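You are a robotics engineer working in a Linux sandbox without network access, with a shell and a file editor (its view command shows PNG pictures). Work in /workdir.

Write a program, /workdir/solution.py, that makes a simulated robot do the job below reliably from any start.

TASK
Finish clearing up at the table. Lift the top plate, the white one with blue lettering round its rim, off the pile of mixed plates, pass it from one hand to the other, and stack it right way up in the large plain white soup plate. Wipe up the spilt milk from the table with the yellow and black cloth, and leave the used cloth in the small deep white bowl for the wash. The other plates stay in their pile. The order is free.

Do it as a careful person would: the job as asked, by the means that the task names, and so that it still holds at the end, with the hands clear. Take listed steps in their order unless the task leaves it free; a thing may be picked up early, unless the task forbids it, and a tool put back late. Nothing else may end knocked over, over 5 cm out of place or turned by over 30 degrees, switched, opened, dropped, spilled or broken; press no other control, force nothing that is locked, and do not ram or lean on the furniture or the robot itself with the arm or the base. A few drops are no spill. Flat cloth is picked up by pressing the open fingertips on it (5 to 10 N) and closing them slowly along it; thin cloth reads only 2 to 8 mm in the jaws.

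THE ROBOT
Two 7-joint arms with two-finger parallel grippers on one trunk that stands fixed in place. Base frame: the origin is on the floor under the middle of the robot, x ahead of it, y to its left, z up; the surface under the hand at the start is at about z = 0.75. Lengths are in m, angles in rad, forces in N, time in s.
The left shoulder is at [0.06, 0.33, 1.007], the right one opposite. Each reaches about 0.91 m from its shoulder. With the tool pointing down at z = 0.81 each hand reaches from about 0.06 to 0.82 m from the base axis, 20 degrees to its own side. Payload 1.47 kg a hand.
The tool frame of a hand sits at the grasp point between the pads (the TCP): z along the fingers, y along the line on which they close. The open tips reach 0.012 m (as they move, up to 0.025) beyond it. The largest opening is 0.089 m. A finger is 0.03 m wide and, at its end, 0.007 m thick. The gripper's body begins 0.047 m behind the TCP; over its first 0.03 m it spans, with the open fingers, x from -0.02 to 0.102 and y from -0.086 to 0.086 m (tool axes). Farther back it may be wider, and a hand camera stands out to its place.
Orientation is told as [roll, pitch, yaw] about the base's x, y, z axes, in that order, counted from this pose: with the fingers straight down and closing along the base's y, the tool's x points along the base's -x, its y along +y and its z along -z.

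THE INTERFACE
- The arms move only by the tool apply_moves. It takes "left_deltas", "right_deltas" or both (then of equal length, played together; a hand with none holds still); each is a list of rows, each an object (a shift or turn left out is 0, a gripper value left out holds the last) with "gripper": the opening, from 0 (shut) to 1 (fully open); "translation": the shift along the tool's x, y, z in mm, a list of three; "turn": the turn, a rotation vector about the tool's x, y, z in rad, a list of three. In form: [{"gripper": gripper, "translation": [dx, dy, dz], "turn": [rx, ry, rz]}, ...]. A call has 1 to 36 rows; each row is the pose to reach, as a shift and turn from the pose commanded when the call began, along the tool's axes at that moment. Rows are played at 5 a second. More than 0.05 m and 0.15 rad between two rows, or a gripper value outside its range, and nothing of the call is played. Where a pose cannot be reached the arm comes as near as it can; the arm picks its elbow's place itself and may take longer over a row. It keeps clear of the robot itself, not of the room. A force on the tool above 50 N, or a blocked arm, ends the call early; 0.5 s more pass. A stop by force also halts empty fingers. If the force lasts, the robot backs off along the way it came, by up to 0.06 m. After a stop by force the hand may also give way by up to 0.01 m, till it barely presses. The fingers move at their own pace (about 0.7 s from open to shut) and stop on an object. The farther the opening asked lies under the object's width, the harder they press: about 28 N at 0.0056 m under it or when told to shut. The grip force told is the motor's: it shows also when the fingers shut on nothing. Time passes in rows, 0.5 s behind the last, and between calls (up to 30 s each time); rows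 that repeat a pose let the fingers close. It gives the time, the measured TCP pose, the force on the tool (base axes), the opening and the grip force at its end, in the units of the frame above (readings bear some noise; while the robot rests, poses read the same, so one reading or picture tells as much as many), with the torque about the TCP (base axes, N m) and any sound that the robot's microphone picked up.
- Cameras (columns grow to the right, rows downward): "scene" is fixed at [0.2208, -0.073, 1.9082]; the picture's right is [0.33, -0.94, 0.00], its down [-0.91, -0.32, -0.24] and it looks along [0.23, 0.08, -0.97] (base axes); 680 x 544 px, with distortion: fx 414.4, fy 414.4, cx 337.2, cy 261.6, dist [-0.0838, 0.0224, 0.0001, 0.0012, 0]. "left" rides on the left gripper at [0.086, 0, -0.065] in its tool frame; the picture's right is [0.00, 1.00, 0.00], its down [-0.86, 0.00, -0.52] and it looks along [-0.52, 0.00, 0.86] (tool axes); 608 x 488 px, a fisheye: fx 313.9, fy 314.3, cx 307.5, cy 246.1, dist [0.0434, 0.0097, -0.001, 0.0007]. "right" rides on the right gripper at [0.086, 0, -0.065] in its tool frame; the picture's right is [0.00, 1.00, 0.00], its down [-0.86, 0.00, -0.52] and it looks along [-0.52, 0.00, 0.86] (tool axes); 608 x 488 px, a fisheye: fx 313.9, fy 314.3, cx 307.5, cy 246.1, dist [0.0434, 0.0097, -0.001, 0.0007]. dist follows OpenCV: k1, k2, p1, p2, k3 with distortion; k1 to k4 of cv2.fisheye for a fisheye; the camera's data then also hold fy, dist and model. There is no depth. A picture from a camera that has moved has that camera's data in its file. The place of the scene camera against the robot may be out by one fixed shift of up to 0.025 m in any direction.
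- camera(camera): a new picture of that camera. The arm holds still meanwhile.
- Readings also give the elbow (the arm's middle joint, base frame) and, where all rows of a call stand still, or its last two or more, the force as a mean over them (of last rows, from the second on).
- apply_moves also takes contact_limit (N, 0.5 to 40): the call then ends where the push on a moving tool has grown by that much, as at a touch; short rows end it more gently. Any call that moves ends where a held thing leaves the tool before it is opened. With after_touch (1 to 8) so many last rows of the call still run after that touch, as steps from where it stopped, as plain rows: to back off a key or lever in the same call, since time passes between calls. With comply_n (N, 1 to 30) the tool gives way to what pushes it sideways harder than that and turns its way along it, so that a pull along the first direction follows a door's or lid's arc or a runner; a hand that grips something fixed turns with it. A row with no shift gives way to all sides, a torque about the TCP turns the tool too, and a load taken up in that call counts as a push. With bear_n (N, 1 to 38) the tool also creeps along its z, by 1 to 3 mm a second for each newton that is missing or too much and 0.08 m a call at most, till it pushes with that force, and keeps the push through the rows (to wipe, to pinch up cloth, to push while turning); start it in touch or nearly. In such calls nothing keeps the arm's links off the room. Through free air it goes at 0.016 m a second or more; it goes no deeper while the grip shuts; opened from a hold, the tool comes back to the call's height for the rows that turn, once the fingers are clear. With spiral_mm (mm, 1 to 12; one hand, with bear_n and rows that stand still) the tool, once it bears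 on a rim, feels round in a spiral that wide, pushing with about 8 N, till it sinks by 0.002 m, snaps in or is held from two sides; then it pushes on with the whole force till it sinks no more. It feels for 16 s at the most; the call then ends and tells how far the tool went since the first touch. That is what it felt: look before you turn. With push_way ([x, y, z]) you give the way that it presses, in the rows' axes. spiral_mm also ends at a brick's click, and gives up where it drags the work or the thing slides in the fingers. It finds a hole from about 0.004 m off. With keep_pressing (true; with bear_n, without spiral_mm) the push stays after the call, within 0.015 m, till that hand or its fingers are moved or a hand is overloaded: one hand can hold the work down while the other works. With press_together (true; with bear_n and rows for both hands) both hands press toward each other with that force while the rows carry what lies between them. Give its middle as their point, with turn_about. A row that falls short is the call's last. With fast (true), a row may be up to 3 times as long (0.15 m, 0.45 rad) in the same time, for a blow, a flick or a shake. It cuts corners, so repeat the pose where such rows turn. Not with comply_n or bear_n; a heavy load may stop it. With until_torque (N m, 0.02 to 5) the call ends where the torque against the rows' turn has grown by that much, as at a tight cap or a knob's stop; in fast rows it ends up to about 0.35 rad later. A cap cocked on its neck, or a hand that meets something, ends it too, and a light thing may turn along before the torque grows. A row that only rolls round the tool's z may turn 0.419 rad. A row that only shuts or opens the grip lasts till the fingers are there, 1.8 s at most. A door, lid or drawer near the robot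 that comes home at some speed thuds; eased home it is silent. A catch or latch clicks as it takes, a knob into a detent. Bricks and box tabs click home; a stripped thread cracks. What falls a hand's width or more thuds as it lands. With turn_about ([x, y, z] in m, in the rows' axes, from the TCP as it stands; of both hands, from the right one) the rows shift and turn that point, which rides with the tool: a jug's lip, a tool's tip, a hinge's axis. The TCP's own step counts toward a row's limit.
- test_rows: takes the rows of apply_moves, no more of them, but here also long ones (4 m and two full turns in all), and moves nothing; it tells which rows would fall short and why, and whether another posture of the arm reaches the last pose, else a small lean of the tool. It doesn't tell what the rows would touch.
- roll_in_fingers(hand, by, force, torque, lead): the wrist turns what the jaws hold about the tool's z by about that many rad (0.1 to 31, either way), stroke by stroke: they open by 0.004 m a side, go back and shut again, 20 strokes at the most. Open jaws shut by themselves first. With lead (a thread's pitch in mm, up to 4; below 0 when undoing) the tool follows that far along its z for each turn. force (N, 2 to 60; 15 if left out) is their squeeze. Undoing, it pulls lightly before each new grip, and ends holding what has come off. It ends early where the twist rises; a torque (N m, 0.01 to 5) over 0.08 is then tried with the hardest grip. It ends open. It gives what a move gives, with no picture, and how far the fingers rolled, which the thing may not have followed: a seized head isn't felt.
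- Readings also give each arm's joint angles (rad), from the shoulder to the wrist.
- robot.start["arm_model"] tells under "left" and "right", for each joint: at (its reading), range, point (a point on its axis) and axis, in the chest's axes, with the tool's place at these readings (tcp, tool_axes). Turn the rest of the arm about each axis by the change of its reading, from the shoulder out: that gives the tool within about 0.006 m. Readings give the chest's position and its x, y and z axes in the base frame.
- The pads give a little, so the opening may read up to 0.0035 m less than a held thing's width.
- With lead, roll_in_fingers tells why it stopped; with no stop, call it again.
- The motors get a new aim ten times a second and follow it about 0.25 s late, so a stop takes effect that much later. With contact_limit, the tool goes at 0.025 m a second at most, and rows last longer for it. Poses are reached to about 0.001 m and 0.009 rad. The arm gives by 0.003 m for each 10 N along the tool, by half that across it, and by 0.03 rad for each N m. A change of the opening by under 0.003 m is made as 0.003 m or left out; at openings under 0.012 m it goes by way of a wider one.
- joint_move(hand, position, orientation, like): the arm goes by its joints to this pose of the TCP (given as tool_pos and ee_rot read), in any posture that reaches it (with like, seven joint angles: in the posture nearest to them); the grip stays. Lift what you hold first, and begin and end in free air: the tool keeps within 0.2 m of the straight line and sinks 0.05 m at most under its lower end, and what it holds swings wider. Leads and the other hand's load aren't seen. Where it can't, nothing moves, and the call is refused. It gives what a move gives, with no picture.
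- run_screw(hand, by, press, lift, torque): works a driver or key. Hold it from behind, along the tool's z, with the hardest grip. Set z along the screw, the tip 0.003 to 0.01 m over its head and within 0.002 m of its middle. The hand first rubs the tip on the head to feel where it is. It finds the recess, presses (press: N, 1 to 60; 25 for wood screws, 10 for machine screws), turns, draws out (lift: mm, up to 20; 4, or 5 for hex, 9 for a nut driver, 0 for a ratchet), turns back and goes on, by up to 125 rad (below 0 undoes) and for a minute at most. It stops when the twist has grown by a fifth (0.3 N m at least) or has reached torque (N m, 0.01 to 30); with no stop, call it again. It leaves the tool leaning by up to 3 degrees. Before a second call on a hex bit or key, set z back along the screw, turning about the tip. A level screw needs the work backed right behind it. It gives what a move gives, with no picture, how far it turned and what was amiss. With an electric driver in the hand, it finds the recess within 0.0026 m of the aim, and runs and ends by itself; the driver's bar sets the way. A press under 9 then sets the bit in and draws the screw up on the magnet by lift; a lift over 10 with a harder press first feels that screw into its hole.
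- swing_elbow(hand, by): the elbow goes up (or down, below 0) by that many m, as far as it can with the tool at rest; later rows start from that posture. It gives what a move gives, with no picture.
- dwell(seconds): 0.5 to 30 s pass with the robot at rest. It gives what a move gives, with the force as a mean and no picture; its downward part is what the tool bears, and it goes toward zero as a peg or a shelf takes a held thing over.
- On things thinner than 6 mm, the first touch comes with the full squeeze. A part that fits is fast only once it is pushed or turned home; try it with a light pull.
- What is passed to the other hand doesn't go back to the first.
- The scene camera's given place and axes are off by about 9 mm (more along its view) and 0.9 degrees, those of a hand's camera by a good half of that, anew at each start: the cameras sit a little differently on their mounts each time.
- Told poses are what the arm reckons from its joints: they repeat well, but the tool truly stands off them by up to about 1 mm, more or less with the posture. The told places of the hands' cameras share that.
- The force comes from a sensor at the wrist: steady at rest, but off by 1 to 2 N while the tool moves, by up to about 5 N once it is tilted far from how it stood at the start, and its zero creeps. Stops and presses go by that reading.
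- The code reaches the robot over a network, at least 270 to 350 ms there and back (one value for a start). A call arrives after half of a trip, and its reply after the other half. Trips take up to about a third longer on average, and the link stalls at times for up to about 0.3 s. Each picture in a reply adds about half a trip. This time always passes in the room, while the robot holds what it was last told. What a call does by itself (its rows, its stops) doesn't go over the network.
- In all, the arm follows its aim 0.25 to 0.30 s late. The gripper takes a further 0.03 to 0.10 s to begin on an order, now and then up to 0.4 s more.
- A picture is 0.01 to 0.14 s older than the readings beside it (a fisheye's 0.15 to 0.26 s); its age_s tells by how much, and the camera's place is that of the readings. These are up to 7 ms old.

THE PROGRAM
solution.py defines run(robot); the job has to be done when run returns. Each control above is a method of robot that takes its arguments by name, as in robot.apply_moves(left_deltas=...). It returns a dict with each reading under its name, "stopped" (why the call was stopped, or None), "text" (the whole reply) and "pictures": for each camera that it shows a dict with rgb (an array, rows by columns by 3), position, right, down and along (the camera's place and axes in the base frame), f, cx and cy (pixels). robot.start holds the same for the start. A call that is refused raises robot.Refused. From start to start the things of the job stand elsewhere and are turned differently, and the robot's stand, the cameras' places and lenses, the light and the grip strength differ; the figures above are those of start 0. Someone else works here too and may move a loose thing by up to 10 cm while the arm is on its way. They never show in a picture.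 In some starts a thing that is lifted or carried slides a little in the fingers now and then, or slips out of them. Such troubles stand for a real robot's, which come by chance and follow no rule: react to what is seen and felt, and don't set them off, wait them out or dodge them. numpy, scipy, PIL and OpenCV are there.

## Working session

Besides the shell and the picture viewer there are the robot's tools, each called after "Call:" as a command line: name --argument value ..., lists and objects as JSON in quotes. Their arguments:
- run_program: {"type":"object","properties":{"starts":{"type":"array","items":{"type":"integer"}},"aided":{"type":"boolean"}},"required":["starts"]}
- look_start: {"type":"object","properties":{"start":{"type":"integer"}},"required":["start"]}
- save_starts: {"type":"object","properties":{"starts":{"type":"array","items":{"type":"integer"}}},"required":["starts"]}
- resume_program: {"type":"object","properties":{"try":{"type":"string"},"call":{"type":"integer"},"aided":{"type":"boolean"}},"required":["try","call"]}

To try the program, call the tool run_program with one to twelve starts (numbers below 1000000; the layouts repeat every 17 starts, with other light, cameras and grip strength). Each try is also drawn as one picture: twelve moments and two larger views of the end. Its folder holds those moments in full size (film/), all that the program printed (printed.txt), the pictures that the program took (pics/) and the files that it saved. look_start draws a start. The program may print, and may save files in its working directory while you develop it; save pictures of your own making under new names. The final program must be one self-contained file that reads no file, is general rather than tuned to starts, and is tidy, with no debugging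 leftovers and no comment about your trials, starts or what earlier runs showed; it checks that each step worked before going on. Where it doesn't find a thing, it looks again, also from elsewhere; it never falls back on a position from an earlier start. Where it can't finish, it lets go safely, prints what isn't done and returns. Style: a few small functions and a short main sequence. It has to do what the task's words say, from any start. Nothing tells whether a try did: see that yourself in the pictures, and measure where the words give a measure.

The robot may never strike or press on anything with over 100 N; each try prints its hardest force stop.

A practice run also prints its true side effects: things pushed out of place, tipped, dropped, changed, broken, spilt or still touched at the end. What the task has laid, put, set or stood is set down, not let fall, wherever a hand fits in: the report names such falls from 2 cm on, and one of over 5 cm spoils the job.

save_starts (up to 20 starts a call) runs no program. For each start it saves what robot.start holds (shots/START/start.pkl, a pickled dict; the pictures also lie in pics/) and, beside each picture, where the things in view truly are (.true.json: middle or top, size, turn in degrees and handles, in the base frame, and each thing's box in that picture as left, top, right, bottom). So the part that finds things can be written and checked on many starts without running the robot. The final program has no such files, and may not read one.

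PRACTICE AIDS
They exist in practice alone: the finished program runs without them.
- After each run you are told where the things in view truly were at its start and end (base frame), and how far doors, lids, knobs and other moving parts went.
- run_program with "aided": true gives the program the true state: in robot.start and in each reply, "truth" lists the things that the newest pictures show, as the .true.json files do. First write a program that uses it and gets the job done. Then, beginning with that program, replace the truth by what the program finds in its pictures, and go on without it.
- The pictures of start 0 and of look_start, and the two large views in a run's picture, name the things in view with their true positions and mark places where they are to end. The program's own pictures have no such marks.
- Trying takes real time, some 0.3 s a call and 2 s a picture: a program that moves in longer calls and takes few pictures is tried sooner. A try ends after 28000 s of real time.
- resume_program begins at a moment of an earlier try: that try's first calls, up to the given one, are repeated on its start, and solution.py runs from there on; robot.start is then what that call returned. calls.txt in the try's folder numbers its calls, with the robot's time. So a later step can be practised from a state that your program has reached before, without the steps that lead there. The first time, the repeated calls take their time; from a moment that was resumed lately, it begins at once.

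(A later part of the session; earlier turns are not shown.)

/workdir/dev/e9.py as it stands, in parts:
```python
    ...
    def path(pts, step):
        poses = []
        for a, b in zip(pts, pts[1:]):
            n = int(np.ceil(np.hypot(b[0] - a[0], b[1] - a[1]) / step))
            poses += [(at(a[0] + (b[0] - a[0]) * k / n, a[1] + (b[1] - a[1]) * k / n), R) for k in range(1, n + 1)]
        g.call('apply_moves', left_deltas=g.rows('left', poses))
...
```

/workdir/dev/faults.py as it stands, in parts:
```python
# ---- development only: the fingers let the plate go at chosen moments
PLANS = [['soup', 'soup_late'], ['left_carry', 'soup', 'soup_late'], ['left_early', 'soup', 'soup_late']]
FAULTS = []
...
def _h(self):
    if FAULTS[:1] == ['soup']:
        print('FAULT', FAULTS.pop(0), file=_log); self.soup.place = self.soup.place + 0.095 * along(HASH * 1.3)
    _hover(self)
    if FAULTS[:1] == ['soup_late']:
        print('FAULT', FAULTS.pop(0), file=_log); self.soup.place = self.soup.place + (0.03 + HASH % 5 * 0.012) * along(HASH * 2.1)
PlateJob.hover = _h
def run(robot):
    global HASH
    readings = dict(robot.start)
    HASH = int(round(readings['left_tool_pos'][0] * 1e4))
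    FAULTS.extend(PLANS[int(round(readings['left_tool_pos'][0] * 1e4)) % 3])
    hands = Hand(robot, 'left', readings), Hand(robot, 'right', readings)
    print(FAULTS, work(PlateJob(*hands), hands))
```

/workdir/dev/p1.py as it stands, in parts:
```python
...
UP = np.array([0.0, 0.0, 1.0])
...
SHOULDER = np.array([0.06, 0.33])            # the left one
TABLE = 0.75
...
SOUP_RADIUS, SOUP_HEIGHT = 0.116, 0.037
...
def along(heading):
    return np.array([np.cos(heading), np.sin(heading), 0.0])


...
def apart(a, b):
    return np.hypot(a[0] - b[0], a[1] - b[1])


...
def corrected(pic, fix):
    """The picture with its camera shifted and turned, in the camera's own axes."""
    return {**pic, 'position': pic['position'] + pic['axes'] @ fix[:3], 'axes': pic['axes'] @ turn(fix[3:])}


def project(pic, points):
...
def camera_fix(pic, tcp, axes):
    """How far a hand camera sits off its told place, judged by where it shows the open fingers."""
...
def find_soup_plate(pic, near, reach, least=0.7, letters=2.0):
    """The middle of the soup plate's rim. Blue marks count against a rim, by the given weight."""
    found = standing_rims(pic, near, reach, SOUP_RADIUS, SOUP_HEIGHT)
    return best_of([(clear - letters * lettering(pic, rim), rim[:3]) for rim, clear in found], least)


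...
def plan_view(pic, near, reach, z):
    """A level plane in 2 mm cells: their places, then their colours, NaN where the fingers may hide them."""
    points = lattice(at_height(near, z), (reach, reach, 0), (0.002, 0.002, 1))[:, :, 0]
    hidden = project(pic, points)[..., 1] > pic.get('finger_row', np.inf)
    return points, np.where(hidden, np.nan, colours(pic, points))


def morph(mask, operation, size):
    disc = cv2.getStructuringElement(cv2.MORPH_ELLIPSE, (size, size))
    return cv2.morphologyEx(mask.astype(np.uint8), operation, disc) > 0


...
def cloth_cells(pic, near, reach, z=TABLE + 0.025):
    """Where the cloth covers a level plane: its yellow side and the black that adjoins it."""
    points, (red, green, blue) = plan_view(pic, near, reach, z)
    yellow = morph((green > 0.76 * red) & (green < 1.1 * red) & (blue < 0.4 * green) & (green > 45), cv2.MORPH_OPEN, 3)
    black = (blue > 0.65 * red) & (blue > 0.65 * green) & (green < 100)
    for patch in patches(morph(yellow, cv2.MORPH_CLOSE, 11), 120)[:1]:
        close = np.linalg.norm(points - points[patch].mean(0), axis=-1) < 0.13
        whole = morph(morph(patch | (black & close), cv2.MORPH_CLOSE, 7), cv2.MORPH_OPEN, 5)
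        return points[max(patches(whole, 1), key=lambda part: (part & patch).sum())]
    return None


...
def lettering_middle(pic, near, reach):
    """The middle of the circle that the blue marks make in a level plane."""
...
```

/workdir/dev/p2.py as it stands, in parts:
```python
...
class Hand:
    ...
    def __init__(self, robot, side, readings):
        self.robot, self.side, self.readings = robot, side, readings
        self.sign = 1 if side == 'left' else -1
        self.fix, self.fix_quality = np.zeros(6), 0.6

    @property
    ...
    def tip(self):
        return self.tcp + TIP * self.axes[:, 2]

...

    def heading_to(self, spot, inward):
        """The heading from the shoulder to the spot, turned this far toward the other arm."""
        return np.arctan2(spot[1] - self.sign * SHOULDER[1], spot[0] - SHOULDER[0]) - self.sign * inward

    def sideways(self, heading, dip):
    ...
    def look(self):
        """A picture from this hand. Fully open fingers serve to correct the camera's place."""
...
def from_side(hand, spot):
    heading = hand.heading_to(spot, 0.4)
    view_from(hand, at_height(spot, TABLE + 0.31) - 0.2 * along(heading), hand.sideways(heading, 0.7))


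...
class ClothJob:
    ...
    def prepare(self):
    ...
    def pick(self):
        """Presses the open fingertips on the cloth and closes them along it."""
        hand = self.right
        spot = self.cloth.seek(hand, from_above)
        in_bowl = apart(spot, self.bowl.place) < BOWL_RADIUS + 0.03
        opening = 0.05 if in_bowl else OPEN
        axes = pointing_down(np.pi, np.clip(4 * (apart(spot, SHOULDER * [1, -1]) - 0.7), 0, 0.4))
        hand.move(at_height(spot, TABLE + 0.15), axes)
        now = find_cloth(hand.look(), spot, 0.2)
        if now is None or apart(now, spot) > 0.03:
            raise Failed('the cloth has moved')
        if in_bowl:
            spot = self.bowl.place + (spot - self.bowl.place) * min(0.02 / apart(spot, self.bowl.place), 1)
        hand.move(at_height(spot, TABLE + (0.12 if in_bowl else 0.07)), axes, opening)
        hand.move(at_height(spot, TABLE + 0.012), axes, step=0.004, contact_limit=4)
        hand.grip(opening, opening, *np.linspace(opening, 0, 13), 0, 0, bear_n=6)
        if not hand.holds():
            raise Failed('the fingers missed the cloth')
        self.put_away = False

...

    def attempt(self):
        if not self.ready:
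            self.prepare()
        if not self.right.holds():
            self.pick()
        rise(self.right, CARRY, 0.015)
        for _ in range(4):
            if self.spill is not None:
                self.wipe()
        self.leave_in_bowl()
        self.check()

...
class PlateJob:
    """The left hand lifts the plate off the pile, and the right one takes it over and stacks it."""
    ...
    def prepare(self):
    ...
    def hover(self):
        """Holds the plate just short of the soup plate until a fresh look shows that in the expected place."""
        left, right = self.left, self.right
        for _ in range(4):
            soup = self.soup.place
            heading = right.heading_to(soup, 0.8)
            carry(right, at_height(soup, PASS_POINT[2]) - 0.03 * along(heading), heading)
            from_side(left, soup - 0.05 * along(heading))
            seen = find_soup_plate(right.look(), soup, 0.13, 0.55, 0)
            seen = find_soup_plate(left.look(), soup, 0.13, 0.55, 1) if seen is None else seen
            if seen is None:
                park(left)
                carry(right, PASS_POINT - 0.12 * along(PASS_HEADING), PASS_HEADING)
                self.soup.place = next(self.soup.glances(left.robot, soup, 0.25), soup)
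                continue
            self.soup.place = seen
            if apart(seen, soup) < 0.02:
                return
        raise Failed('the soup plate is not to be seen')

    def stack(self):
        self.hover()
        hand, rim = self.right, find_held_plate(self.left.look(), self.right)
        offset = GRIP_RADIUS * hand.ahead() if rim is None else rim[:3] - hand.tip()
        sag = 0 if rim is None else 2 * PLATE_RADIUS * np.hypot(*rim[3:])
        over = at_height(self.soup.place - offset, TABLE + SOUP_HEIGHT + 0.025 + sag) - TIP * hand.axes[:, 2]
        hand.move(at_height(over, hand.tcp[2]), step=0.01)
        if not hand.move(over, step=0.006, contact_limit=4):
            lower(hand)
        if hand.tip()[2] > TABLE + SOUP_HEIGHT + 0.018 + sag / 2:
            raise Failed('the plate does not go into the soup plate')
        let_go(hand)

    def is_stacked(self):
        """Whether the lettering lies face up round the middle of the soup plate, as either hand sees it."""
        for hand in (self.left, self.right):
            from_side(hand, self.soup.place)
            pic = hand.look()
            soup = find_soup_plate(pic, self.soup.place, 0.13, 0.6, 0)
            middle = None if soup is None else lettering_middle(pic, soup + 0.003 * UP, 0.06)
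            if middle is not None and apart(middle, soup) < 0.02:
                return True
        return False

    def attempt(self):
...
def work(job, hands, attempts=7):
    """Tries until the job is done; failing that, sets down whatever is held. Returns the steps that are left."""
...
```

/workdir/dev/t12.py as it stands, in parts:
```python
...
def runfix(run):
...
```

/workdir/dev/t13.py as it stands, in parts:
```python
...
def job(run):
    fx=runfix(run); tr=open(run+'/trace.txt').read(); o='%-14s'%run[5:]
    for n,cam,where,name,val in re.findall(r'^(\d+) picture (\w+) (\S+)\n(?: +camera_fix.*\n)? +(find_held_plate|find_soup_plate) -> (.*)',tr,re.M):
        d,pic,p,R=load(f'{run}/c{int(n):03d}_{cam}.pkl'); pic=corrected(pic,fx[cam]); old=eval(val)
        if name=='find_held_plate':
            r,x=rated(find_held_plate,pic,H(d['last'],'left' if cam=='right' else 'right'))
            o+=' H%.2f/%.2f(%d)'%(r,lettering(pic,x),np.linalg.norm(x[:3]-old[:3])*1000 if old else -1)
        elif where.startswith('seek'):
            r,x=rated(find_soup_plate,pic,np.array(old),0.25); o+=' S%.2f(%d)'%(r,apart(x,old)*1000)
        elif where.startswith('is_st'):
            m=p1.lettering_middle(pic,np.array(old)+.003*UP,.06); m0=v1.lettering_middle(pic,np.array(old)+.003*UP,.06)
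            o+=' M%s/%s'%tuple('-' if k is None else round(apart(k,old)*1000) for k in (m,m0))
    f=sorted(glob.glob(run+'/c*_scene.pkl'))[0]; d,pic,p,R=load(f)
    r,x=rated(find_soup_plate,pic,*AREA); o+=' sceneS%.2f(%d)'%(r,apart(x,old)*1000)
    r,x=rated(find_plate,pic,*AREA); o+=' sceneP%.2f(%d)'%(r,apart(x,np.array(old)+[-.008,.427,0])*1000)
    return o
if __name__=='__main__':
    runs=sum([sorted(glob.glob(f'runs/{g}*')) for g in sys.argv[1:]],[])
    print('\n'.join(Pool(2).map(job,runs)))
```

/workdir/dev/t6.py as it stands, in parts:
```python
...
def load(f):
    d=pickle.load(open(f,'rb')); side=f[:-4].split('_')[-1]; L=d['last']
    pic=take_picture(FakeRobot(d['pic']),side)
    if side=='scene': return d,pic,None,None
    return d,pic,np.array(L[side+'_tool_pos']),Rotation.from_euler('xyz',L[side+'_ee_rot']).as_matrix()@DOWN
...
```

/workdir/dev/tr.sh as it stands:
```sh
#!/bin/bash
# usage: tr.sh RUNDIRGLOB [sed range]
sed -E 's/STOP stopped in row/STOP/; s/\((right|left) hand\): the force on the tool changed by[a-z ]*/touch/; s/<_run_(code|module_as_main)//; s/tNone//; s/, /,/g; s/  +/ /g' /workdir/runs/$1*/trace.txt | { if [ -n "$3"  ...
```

Call:
run_program --starts '[46,48,44,45,47]' --aided true

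```text
start 46: the program ran to its end; ended at 147 s after 63 calls; force stops 0; side effects: none; picture: runs/021_start46/film.png
truly, at the start (base frame, m): lettered plate middle [0.832, 0.237, 0.821], turned -90.0 degrees; large soup plate middle [0.84, -0.19, 0.769], turned 160.0 degrees; microfibre cloth middle [0.665, -0.287, 0.768], its own corners [[0.556, -0.254, 0.755], [0.665, -0.29, 0.753], [0.713, -0.327, 0.753], [0.667, -0.29, 0.791]], 31% lying open; cereal bowl middle [0.322, -0.329, 0.784], turned -54.0 degrees; hanging loop middle [0.704, -0.355, 0.753]
truly, at the end (base frame, m): lettered plate middle [0.84, -0.2, 0.776], turned -86.0 degrees; large soup plate middle [0.84, -0.19, 0.769], turned 160.0 degrees; microfibre cloth middle [0.665, -0.287, 0.768], its own corners [[0.556, -0.254, 0.755], [0.665, -0.29, 0.753], [0.713, -0.327, 0.753], [0.667, -0.29, 0.791]], 31% lying open; cereal bowl middle [0.322, -0.329, 0.784], turned -54.0 degrees; hanging loop middle [0.704, -0.355, 0.753]; room door middle [1.068, -0.154, 1.002], turned to 0.0 degrees (shut 0.0, open 85.0); door handle middle [1.068, 0.131, 1.03], turned to -0.0 degrees (shut 0.0, open 40.0); flowered plate middle [0.835, 0.238, 0.813], turned -84.0 degrees; ribbed plate middle [0.833, 0.237, 0.806], turned -115.0 degrees; ribbed plate middle [0.832, 0.237, 0.8], turned -50.0 degrees; plastic plate middle [0.831, 0.238, 0.794], turned -90.0 degrees; glazed plate middle [0.831, 0.238, 0.784], turned -15.0 degrees; glazed plate middle [0.831, 0.238, 0.775], turned -70.0 degrees; small soup plate middle [0.832, 0.237, 0.766], turned -90.0 degrees
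truly, parts that move: door handle turns from 0 (shut) to 40 (open) degrees: -0 at the start, -0 to -0 on the way, -0 at the end; room door turns from 0 (shut) to 85 (open) degrees: 0 at the start, 0 to 0 on the way, 0 at the end
FAULT left_carry
Trying again: fault left_carry
[] []

start 48: the program ran to its end; ended at 237 s after 99 calls; force stops 0; side effects: none; picture: runs/021_start48/film.png
truly, at the start (base frame, m): lettered plate middle [0.882, 0.337, 0.821], turned -90.0 degrees; large soup plate middle [0.89, -0.09, 0.769], turned 160.0 degrees; microfibre cloth middle [0.715, -0.187, 0.768], its own corners [[0.606, -0.154, 0.755], [0.715, -0.19, 0.753], [0.763, -0.227, 0.753], [0.717, -0.19, 0.791]], 31% lying open; cereal bowl middle [0.402, -0.143, 0.784], turned -93.0 degrees; hanging loop middle [0.754, -0.255, 0.753]
truly, at the end (base frame, m): lettered plate middle [0.891, -0.094, 0.776], turned -95.0 degrees; large soup plate middle [0.89, -0.09, 0.769], turned 160.0 degrees; microfibre cloth middle [0.715, -0.187, 0.768], its own corners [[0.606, -0.154, 0.755], [0.715, -0.19, 0.753], [0.763, -0.227, 0.752], [0.717, -0.19, 0.791]], 31% lying open; cereal bowl middle [0.402, -0.143, 0.784], turned -93.0 degrees; hanging loop middle [0.754, -0.255, 0.752]; room door middle [1.118, -0.054, 1.002], turned to 0.0 degrees (shut 0.0, open 85.0); flowered plate middle [0.885, 0.339, 0.814], turned -79.0 degrees; door handle middle [1.118, 0.231, 1.03], turned to -0.0 degrees (shut 0.0, open 40.0); ribbed plate middle [0.884, 0.338, 0.806], turned -116.0 degrees; ribbed plate middle [0.883, 0.339, 0.8], turned -51.0 degrees; plastic plate middle [0.882, 0.34, 0.794], turned -90.0 degrees; glazed plate middle [0.882, 0.339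, 0.784], turned -15.0 degrees; glazed plate middle [0.881, 0.338, 0.775], turned -70.0 degrees; small soup plate middle [0.882, 0.337, 0.766], turned -90.0 degrees
truly, parts that move: room door turns from 0 (shut) to 85 (open) degrees: 0 at the start, 0 to 0 on the way, 0 at the end; door handle turns from 0 (shut) to 40 (open) degrees: -0 at the start, -0 to -0 on the way, -0 at the end
FAULT left_early
Trying again: fault left_early
[] []

start 44: the program ran to its end; ended at 123 s after 47 calls; force stops 0; side effects: none; picture: runs/021_start44/film.png
truly, at the start (base frame, m): lettered plate middle [0.832, 0.437, 0.821], turned -90.0 degrees; large soup plate middle [0.84, 0.01, 0.769], turned 160.0 degrees; microfibre cloth middle [0.665, -0.087, 0.768], its own corners [[0.556, -0.054, 0.755], [0.665, -0.09, 0.753], [0.713, -0.127, 0.753], [0.667, -0.09, 0.791]], 31% lying open; cereal bowl middle [0.364, -0.315, 0.784], turned 86.0 degrees; hanging loop middle [0.704, -0.155, 0.753]
truly, at the end (base frame, m): lettered plate middle [0.645, 0.122, 0.768], turned -130.0 degrees; large soup plate middle [0.84, 0.01, 0.769], turned 160.0 degrees; microfibre cloth middle [0.665, -0.087, 0.768], its own corners [[0.556, -0.054, 0.755], [0.665, -0.09, 0.753], [0.713, -0.127, 0.753], [0.667, -0.09, 0.791]], 31% lying open; cereal bowl middle [0.364, -0.315, 0.784], turned 86.0 degrees; hanging loop middle [0.704, -0.155, 0.753]
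truly, parts that move: room door turns from 0 (shut) to 85 (open) degrees: 0 at the start, 0 to 0 on the way, 0 at the end; door handle turns from 0 (shut) to 40 (open) degrees: -0 at the start, -0 to -0 on the way, -0 at the end
Trying again: the right hand cannot reach [ 0.88 -0.06  0.9 ]
Trying again: the right hand cannot reach [ 0.88 -0.06  0.9 ]
Trying again: the right hand cannot reach [ 0.88 -0.06  0.9 ]
Trying again: the right hand cannot reach [ 0.88 -0.06  0.9 ]
Trying again: the right hand cannot reach [ 0.88 -0.06  0.9 ]
Trying again: the right hand cannot reach [ 0.88 -0.06  0.9 ]
Trying again: the right hand cannot reach [ 0.88 -0.06  0.9 ]
['soup_late'] ['stacking it in the soup plate']

start 45: the program ran to its end; ended at 107 s after 49 calls; force stops 0; side effects: cloth was laid on the spill, not wiped over it; picture: runs/021_start45/film.png
truly, at the start (base frame, m): lettered plate middle [0.832, 0.237, 0.821], turned -90.0 degrees; large soup plate middle [0.84, -0.19, 0.769], turned 160.0 degrees; microfibre cloth middle [0.665, -0.287, 0.768], its own corners [[0.556, -0.254, 0.755], [0.665, -0.29, 0.753], [0.713, -0.327, 0.753], [0.667, -0.29, 0.791]], 31% lying open; cereal bowl middle [0.31, -0.465, 0.784], turned -173.0 degrees; hanging loop middle [0.704, -0.355, 0.753]
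truly, at the end (base frame, m): lettered plate middle [0.834, -0.194, 0.776], turned -120.0 degrees; large soup plate middle [0.84, -0.19, 0.769], turned 161.0 degrees; microfibre cloth middle [0.665, -0.287, 0.767], its own corners [[0.556, -0.254, 0.755], [0.665, -0.29, 0.753], [0.712, -0.328, 0.752], [0.666, -0.29, 0.792]], 31% lying open; cereal bowl middle [0.31, -0.465, 0.784], turned -173.0 degrees; hanging loop middle [0.704, -0.356, 0.752]; room door middle [1.068, -0.154, 1.002], turned to 0.0 degrees (shut 0.0, open 85.0); flowered plate middle [0.834, 0.236, 0.813], turned -78.0 degrees; ribbed plate middle [0.833, 0.236, 0.806], turned -115.0 degrees; ribbed plate middle [0.832, 0.237, 0.8], turned -50.0 degrees; plastic plate middle [0.831, 0.238, 0.794], turned -90.0 degrees; glazed plate middle [0.831, 0.238, 0.784], turned -15.0 degrees; door handle middle [1.068, 0.131, 1.03], turned to -0.0 degrees (shut 0.0, open 40.0); glazed plate middle [0.831, 0.238, 0.775], turned -70.0 degrees; small soup plate middle [0.832, 0.237, 0.766], turned -90.0 degrees
truly, parts that move: room door turns from 0 (shut) to 85 (open) degrees: 0 at the start, 0 to 0 on the way, 0 at the end; door handle turns from 0 (shut) to 40 (open) degrees: -0 at the start, -0 to -0 on the way, -0 at the end
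[] []

start 47: the program ran to its end; ended at 113 s after 49 calls; force stops 0; side effects: cloth was laid on the spill, not wiped over it; picture: runs/021_start47/film.png
truly, at the start (base frame, m): lettered plate middle [0.882, 0.287, 0.821], turned -90.0 degrees; large soup plate middle [0.89, -0.14, 0.769], turned 160.0 degrees; microfibre cloth middle [0.715, -0.237, 0.768], its own corners [[0.606, -0.204, 0.755], [0.715, -0.24, 0.753], [0.763, -0.277, 0.753], [0.717, -0.24, 0.791]], 31% lying open; cereal bowl middle [0.5, -0.333, 0.784], turned -151.0 degrees; hanging loop middle [0.754, -0.305, 0.753]
truly, at the end (base frame, m): lettered plate middle [0.884, -0.146, 0.776], turned -117.0 degrees; large soup plate middle [0.89, -0.14, 0.769], turned 160.0 degrees; microfibre cloth middle [0.715, -0.237, 0.767], its own corners [[0.606, -0.204, 0.755], [0.715, -0.24, 0.753], [0.762, -0.278, 0.752], [0.717, -0.242, 0.79]], 31% lying open; cereal bowl middle [0.5, -0.333, 0.784], turned -151.0 degrees; hanging loop middle [0.754, -0.306, 0.752]; flowered plate middle [0.885, 0.285, 0.813], turned -78.0 degrees; ribbed plate middle [0.884, 0.286, 0.806], turned -115.0 degrees; ribbed plate middle [0.883, 0.287, 0.8], turned -50.0 degrees; plastic plate middle [0.882, 0.288, 0.794], turned -90.0 degrees; glazed plate middle [0.881, 0.288, 0.784], turned -15.0 degrees; room door middle [1.118, -0.104, 1.002], turned to 0.0 degrees (shut 0.0, open 85.0); glazed plate middle [0.881, 0.288, 0.775], turned -70.0 degrees; door handle middle [1.118, 0.181, 1.03], turned to -0.0 degrees (shut 0.0, open 40.0); small soup plate middle [0.882, 0.287, 0.766], turned -90.0 degrees
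truly, parts that move: door handle turns from 0 (shut) to 40 (open) degrees: -0 at the start, -0 to -0 on the way, -0 at the end; room door turns from 0 (shut) to 85 (open) degrees: 0 at the start, 0 to 0 on the way, 0 at the end
[] []
```

```bash
cd /workdir && for s in 46 48 45 47; do echo == $s; dev/tr.sh 021_start$s '/FAULT soup_late/,$' 'micro|flowe' | grep -E 'stack r|lower|let_go<|lettering_m|grip|find_plate' | sed -E 's/ w=[0-9.]+ g=[0-9.]+//' | cut -c1-140 | head -16; done
```

```text
== 46
55 124.8 stack r p=[0.8273,-0.2889,0.8988] F=[-0.1,0.5,-2.9] lette[0.884,-0.205,0.883]t1  
56 128.8 stack r p=[0.8279,-0.2884,0.821] F=[-0.1,0.5,-2.9] lette[0.884,-0.205,0.805]t1  
57 132.1 lower<stack r p=[0.828,-0.2881,0.8111] F=[-0.3,0.8,-0.9] STOP 12 touch[0.884,-0.204,0.797]t1  
58 133.5 let_go<stack r p=[0.8282,-0.2885,0.8157] F=[-0.4,0.1,-1.3] lette[0.868,-0.196,0.786]t10  
59 137.8 let_go<stack r p=[0.8025,-0.3261,0.8305] F=[-0.1,0.4,-1.5] lette[0.846,-0.217,0.784]t12  
 lettering_middle -> [0.8372,-0.1974,0.7909]
== 48
57 129.9 stack r p=[0.8298,-0.2203,0.8986] F=[-1.2,-0.7,1.2] lette[0.874,-0.128,0.883]t1  
58 133.8 stack r p=[0.8303,-0.2168,0.8235] F=[-0.5,-1.2,1.3] lette[0.875,-0.125,0.807]t1  
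59 138.0 lower<stack r p=[0.8313,-0.2169,0.8101] F=[1.1,0.4,1.4] STOP 17 touch[0.876,-0.125,0.796]t1  
60 139.5 let_go<stack r p=[0.8308,-0.2176,0.8157] F=[0.2,0.4,2.7] lette[0.876,-0.123,0.789]t8  
61 144.4 let_go<stack r p=[0.8092,-0.2579,0.8287] F=[-0.5,-1.0,0.9] lette[0.877,-0.122,0.785]t13  
 lettering_middle -> [0.8777,-0.1167,0.7905]
 lettering_middle -> [0.8815,-0.1324,0.7915]
 lettering_middle -> [0.8776,-0.117,0.7904]
 lettering_middle -> [0.8801,-0.134,0.7911]
 find_plate -> [0.8529,-0.1277,0.7847,-0.0481,0.0029]
 find_plate -> [0.8778,-0.1211,0.8029,-0.1892,0.0698]
82 194.2 grip<pinch_plate r p=[0.8002,-0.178,0.8281] F=[-0.3,-0.5,3.5] lette[0.877,-0.122,0.787]t15 
91 211.1 stack r p=[0.8368,-0.1899,0.8996] F=[-0.2,-1.3,-2.0] lette[0.892,-0.093,0.868]t7  
92 214.4 stack r p=[0.8361,-0.1894,0.8423] F=[-0.3,-1.2,-1.8] lette[0.891,-0.092,0.811]t7  
93 222.5 lower<stack r p=[0.837,-0.1896,0.8043] F=[-0.2,-0.9,1.4] STOP 36 touch[0.893,-0.091,0.779]t3  
94 224.0 let_go<stack r p=[0.8369,-0.1889,0.8093] F=[1.2,0.2,1.7] lette[0.892,-0.091,0.779]t3  
== 45
41 86.3 stack r p=[0.7213,-0.3215,0.9003] F=[-0.5,-0.4,-3.0] lette[0.776,-0.237,0.885]t1 
42 90.3 stack r p=[0.7221,-0.3207,0.8221] F=[-0.2,-0.6,-2.9] lette[0.777,-0.237,0.806]t1 
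43 94.0 lower<stack r p=[0.7221,-0.3204,0.8075] F=[0.2,0.0,-0.1] STOP 15 touch[0.777,-0.236,0.793]t1 
44 95.5 let_go<stack r p=[0.7223,-0.3207,0.8123] F=[0.0,-0.1,0.5] lette[0.779,-0.234,0.794]t4 
45 99.8 let_go<stack r p=[0.6967,-0.3582,0.8277] F=[-0.4,-0.6,-0.3] lette[0.834,-0.194,0.776]t0 
 lettering_middle -> [0.8351,-0.1935,0.7905]
== 47
41 91.8 stack r p=[0.8201,-0.1948,0.8998] F=[0.4,-0.2,-2.6] lette[0.875,-0.103,0.881]t1 
42 95.9 stack r p=[0.8205,-0.1952,0.8209] F=[0.5,0.0,-2.7] lette[0.875,-0.103,0.803]t1 
43 99.2 lower<stack r p=[0.8207,-0.196,0.8109] F=[0.6,-0.3,0.1] STOP 12 touch[0.876,-0.104,0.795]t1 
44 100.7 let_go<stack r p=[0.8201,-0.1962,0.8141] F=[-0.1,-0.7,-1.0] lette[0.879,-0.111,0.788]t11 
45 104.8 let_go<stack r p=[0.7967,-0.2345,0.8295] F=[0.1,-0.4,-1.5] lette[0.865,-0.153,0.786]t14 
 lettering_middle -> [0.8835,-0.1439,0.7906]
```

```bash
cd /workdir && python - <<'E'
s=open('dev/p1.py').read()
s=s.replace("whole = morph(morph(patch | (black & close), cv2.MORPH_CLOSE, 7), cv2.MORPH_OPEN, 5)","whole = patch | morph(morph(patch | (black & close), cv2.MORPH_CLOSE, 7), cv2.MORPH_OPEN, 5)")
open('dev/p1.py','w').write(s)
s=open('dev/p2.py').read()
s=s.replace('''            heading = right.heading_to(soup, 0.8)
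''','''            heading = right.heading_to(soup, np.interp(right.distance_to(soup), (0.87, 1.0), (0.8, 0.15)))
''')
s=s.replace('''    def heading_to(self, spot, inward):
        """The heading from the shoulder to the spot, turned this far toward the other arm."""
        return np.arctan2(spot[1] - self.sign * SHOULDER[1], spot[0] - SHOULDER[0]) - self.sign * inward
''','''    def distance_to(self, spot):
        """The level distance from the shoulder to the spot."""
        return apart(spot, self.shoulder)

    def heading_to(self, spot, inward):
        """The heading from the shoulder to the spot, turned this far toward the other arm."""
        return np.arctan2(spot[1] - self.shoulder[1], spot[0] - self.shoulder[0]) - self.sign * inward
''')
s=s.replace('''        self.fix, self.fix_quality = np.zeros(6), 0.6
''','''        self.shoulder = SHOULDER * [1, self.sign]
        self.fix, self.fix_quality = np.zeros(6), 0.6
''')
s=s.replace("np.clip(4 * (apart(spot, SHOULDER * [1, -1]) - 0.7), 0, 0.4)","np.interp(hand.distance_to(spot), (0.7, 0.8), (0, 0.4))")
s=s.replace('''        if hand.tip()[2] > TABLE + SOUP_HEIGHT + 0.018 + sag / 2:
''','''        if hand.tip()[2] > TABLE + SOUP_HEIGHT + 0.01 and not self.looks_stacked(self.left):
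''')
old=s[s.index("    def is_stacked(self):"):s.index("    def attempt(self):\n        if not self.ready:\n            self.prepare()\n        if not self.passed")]
new='''    def looks_stacked(self, hand):
        """Whether this hand sees the lettering face up round the middle of the soup plate."""
        from_side(hand, self.soup.place)
        pic = hand.look()
        soup = find_soup_plate(pic, self.soup.place, 0.13, 0.6, 0)
        middle = None if soup is None else lettering_middle(pic, soup + 0.003 * UP, 0.06)
        return middle is not None and apart(middle, soup) < 0.02

    def is_stacked(self):
        return self.looks_stacked(self.left) or self.looks_stacked(self.right)

'''
s=s.replace(old,new)
open('dev/p2.py','w').write(s)
s=open('dev/faults.py').read()
s=s.replace("PLANS = [['soup', 'soup_late'], ['left_carry', 'soup', 'soup_late'], ['left_early', 'soup', 'soup_late']]","PLANS = [['soup', 'soup_late', 'check']] * 3")
s=s.replace("PlateJob.hover = _h","""PlateJob.hover = _h
_let_go = let_go
def let_go(hand):
    print('held view', JOB.looks_stacked(JOB.left), hand.tcp); _let_go(hand)""")
s=s.replace("    print(FAULTS, work(PlateJob(*hands), hands))","    global JOB\n    JOB = PlateJob(*hands)\n    print(FAULTS, work(JOB, hands))")
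s=s.replace("self.soup.place + 0.095 * along(HASH * 1.3)","self.soup.place + 0.1 * along(self.right.heading_to(self.soup.place, HASH % 7 * 0.3 - 0.9))")
open('dev/faults.py','w').write(s)
E
cat dev/p1.py dev/p2.py dev/dbg.py dev/faults.py > solution.py
```

```text
(no output)
```

Call:
run_program --starts '[44,48,45]' --aided true

```text
start 44: the program ran to its end; ended at 141 s after 63 calls; force stops 0; side effects: none; picture: runs/022_start44/film.png
truly, at the start (base frame, m): lettered plate middle [0.832, 0.437, 0.821], turned -90.0 degrees; large soup plate middle [0.84, 0.01, 0.769], turned 160.0 degrees; microfibre cloth middle [0.665, -0.087, 0.768], its own corners [[0.556, -0.054, 0.755], [0.665, -0.09, 0.753], [0.713, -0.127, 0.753], [0.667, -0.09, 0.791]], 31% lying open; cereal bowl middle [0.364, -0.315, 0.784], turned 86.0 degrees; hanging loop middle [0.704, -0.155, 0.753]
truly, at the end (base frame, m): lettered plate middle [0.837, 0.007, 0.776], turned -115.0 degrees; large soup plate middle [0.84, 0.01, 0.769], turned 160.0 degrees; microfibre cloth middle [0.665, -0.087, 0.768], its own corners [[0.556, -0.054, 0.755], [0.665, -0.09, 0.753], [0.713, -0.127, 0.753], [0.667, -0.09, 0.791]], 31% lying open; cereal bowl middle [0.364, -0.315, 0.784], turned 86.0 degrees; hanging loop middle [0.704, -0.155, 0.753]; room door middle [1.068, 0.046, 1.002], turned to 0.0 degrees (shut 0.0, open 85.0); flowered plate middle [0.833, 0.436, 0.813], turned -79.0 degrees; ribbed plate middle [0.833, 0.437, 0.806], turned -115.0 degrees; ribbed plate middle [0.832, 0.438, 0.8], turned -50.0 degrees; plastic plate middle [0.831, 0.439, 0.794], turned -90.0 degrees; door handle middle [1.068, 0.331, 1.03], turned to -0.0 degrees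 (shut 0.0, open 40.0); glazed plate middle [0.831, 0.438, 0.784], turned -15.0 degrees; glazed plate middle [0.831, 0.438, 0.775], turned -70.0 degrees; small soup plate middle [0.832, 0.437, 0.766], turned -90.0 degrees
truly, parts that move: room door turns from 0 (shut) to 85 (open) degrees: 0 at the start, 0 to 0 on the way, 0 at the end; door handle turns from 0 (shut) to 40 (open) degrees: -0 at the start, -0 to -0 on the way, -0 at the end
Trying again: the plate does not go into the soup plate
held view True [ 0.802 -0.083  0.802]
['check'] []

start 48: the program ran to its end; ended at 137 s after 64 calls; force stops 0; side effects: none; picture: runs/022_start48/film.png
truly, at the start (base frame, m): lettered plate middle [0.882, 0.337, 0.821], turned -90.0 degrees; large soup plate middle [0.89, -0.09, 0.769], turned 160.0 degrees; microfibre cloth middle [0.715, -0.187, 0.768], its own corners [[0.606, -0.154, 0.755], [0.715, -0.19, 0.753], [0.763, -0.227, 0.753], [0.717, -0.19, 0.791]], 31% lying open; cereal bowl middle [0.402, -0.143, 0.784], turned -93.0 degrees; hanging loop middle [0.754, -0.255, 0.753]
truly, at the end (base frame, m): lettered plate middle [0.891, -0.095, 0.776], turned -113.0 degrees; large soup plate middle [0.89, -0.09, 0.769], turned 160.0 degrees; microfibre cloth middle [0.715, -0.187, 0.768], its own corners [[0.606, -0.154, 0.755], [0.715, -0.19, 0.753], [0.763, -0.227, 0.753], [0.717, -0.19, 0.791]], 31% lying open; cereal bowl middle [0.402, -0.143, 0.784], turned -93.0 degrees; hanging loop middle [0.754, -0.255, 0.753]; room door middle [1.118, -0.054, 1.002], turned to 0.0 degrees (shut 0.0, open 85.0); flowered plate middle [0.884, 0.336, 0.813], turned -78.0 degrees; ribbed plate middle [0.883, 0.336,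 0.806], turned -115.0 degrees; door handle middle [1.118, 0.231, 1.03], turned to -0.0 degrees (shut 0.0, open 40.0); ribbed plate middle [0.883, 0.337, 0.8], turned -50.0 degrees; plastic plate middle [0.882, 0.338, 0.794], turned -90.0 degrees; glazed plate middle [0.881, 0.338, 0.784], turned -15.0 degrees; glazed plate middle [0.881, 0.338, 0.775], turned -70.0 degrees; small soup plate middle [0.882, 0.337, 0.766], turned -90.0 degrees
truly, parts that move: room door turns from 0 (shut) to 85 (open) degrees: 0 at the start, 0 to 0 on the way, 0 at the end; door handle turns from 0 (shut) to 40 (open) degrees: -0 at the start, -0 to -0 on the way, -0 at the end
Trying again: the plate does not go into the soup plate
held view True [ 0.846 -0.186  0.802]
['check'] []

start 45: the program ran to its end; ended at 113 s after 51 calls; force stops 0; side effects: cloth was laid on the spill, not wiped over it; picture: runs/022_start45/film.png
truly, at the start (base frame, m): lettered plate middle [0.832, 0.237, 0.821], turned -90.0 degrees; large soup plate middle [0.84, -0.19, 0.769], turned 160.0 degrees; microfibre cloth middle [0.665, -0.287, 0.768], its own corners [[0.556, -0.254, 0.755], [0.665, -0.29, 0.753], [0.713, -0.327, 0.753], [0.667, -0.29, 0.791]], 31% lying open; cereal bowl middle [0.31, -0.465, 0.784], turned -173.0 degrees; hanging loop middle [0.704, -0.355, 0.753]
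truly, at the end (base frame, m): lettered plate middle [0.835, -0.192, 0.776], turned -117.0 degrees; large soup plate middle [0.84, -0.19, 0.769], turned 161.0 degrees; microfibre cloth middle [0.665, -0.287, 0.767], its own corners [[0.556, -0.254, 0.755], [0.665, -0.29, 0.753], [0.712, -0.328, 0.752], [0.665, -0.29, 0.792]], 31% lying open; cereal bowl middle [0.31, -0.465, 0.784], turned -173.0 degrees; hanging loop middle [0.704, -0.356, 0.752]; room door middle [1.068, -0.154, 1.002], turned to 0.0 degrees (shut 0.0, open 85.0); flowered plate middle [0.833, 0.236, 0.813], turned -78.0 degrees; ribbed plate middle [0.832, 0.237, 0.806], turned -115.0 degrees; ribbed plate middle [0.831, 0.237, 0.8], turned -50.0 degrees; plastic plate middle [0.831, 0.239, 0.794], turned -90.0 degrees; glazed plate middle [0.831, 0.238, 0.784], turned -15.0 degrees; door handle middle [1.068, 0.131, 1.03], turned to -0.0 degrees (shut 0.0, open 40.0); glazed plate middle [0.831, 0.238, 0.775], turned -70.0 degrees; small soup plate middle [0.832, 0.237, 0.766], turned -90.0 degrees
truly, parts that move: room door turns from 0 (shut) to 85 (open) degrees: 0 at the start, 0 to 0 on the way, 0 at the end; door handle turns from 0 (shut) to 40 (open) degrees: -0 at the start, -0 to -0 on the way, -0 at the end
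held view False [ 0.722 -0.322  0.804]
['check'] []
```

```bash
cd /workdir && python - <<'E'
s=open('dev/p2.py').read()
s=s.replace('''        if hand.tip()[2] > TABLE + SOUP_HEIGHT + 0.01 and not self.looks_stacked(self.left):
''','''        off = self.off_centre(self.left)
        if off > 0.028 or (np.isnan(off) and hand.tip()[2] > TABLE + SOUP_HEIGHT + 0.012):
''')
old=s[s.index("    def looks_stacked(self, hand):"):s.index("    def attempt(self):\n        if not self.ready:\n            self.prepare()\n        if not self.passed")]
new='''    def off_centre(self, hand):
        """How far this hand sees the lettered face off the middle of the soup plate; NaN if it misses either."""
        from_side(hand, self.soup.place)
        pic = hand.look()
        soup = find_soup_plate(pic, self.soup.place, 0.13, 0.6, 0)
        middle = None if soup is None else lettering_middle(pic, soup + 0.003 * UP, 0.1)
        return np.nan if middle is None else apart(middle, soup)

    def is_stacked(self):
        return any(self.off_centre(hand) < 0.02 for hand in (self.left, self.right))

'''
s=s.replace(old,new)
open('dev/p2.py','w').write(s)
s=open('dev/faults.py').read()
s=s.replace("JOB.looks_stacked(JOB.left)","JOB.off_centre(JOB.left)")
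open('dev/faults.py','w').write(s)
E
cat > dev/t17.py <<'E'
import sys; sys.path.insert(0,'dev')
from t13 import *
def job(run):
    fx=runfix(run); tr=open(run+'/trace.txt').read(); o='%-8s'%run[5:].replace('start','')
    for n,cam,val in re.findall(r'^(\d+) picture (\w+) (?:is_st|looks_st)\S*\n(?: +camera_fix.*\n)? +find_soup_plate -> (.*)',tr,re.M):
        d,pic,p,R=load(f'{run}/c{int(n):03d}_{cam}.pkl'); pic=corrected(pic,fx[cam])
        pic['finger_row']=project(pic,p+[R@[.0165,0,.012]])[0,1]
        s=eval(val)
        if s is None: o+=' none'; continue
        t0=time.time(); m=lettering_middle(pic,np.array(s)+.003*UP,.1)
        o+=' '+cam[0]+('-' if m is None else '%d'%(1000*apart(m,s)))
    return o
if __name__=='__main__':
    runs=sum([sorted(glob.glob(f'runs/{g}*')) for g in sys.argv[1:]],[])
    print(' | '.join(Pool(2).map(job,runs)))
E
python dev/t17.py 015 017 018 021_start4[5678] 022; cat dev/p1.py dev/p2.py dev/dbg.py > solution.py
```

```text
015_20   l3 | 015_27   l6 | 015_30   l6 | 015_31   l3 | 015_32   l6 | 015_33   l3 | 015_34   l3 | 015_35   l6 | 017_1001 l4 | 017_10010 l6 | 017_11011 l3 | 017_12012 l3 | 017_2002 l3 | 017_3003 l3 | 017_4004 l4 | 017_5005 l5 | 017_6006 l3 | 017_7007 l6 | 017_8008 l0 | 017_9009 l3 | 018_43   l37 r49 l6 | 018_44   l- r- l3 | 018_45   l- r- l9 | 018_46   | 018_47   l- r- l6 | 018_48   l- r- l3 | 021_45   l8 | 021_46   l9 | 021_47   l8 | 021_48   l29 r40 l29 r40 l4 | 022_44   none l6 l4 | 022_45   none l4 | 022_48   l54 l9 l6
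```

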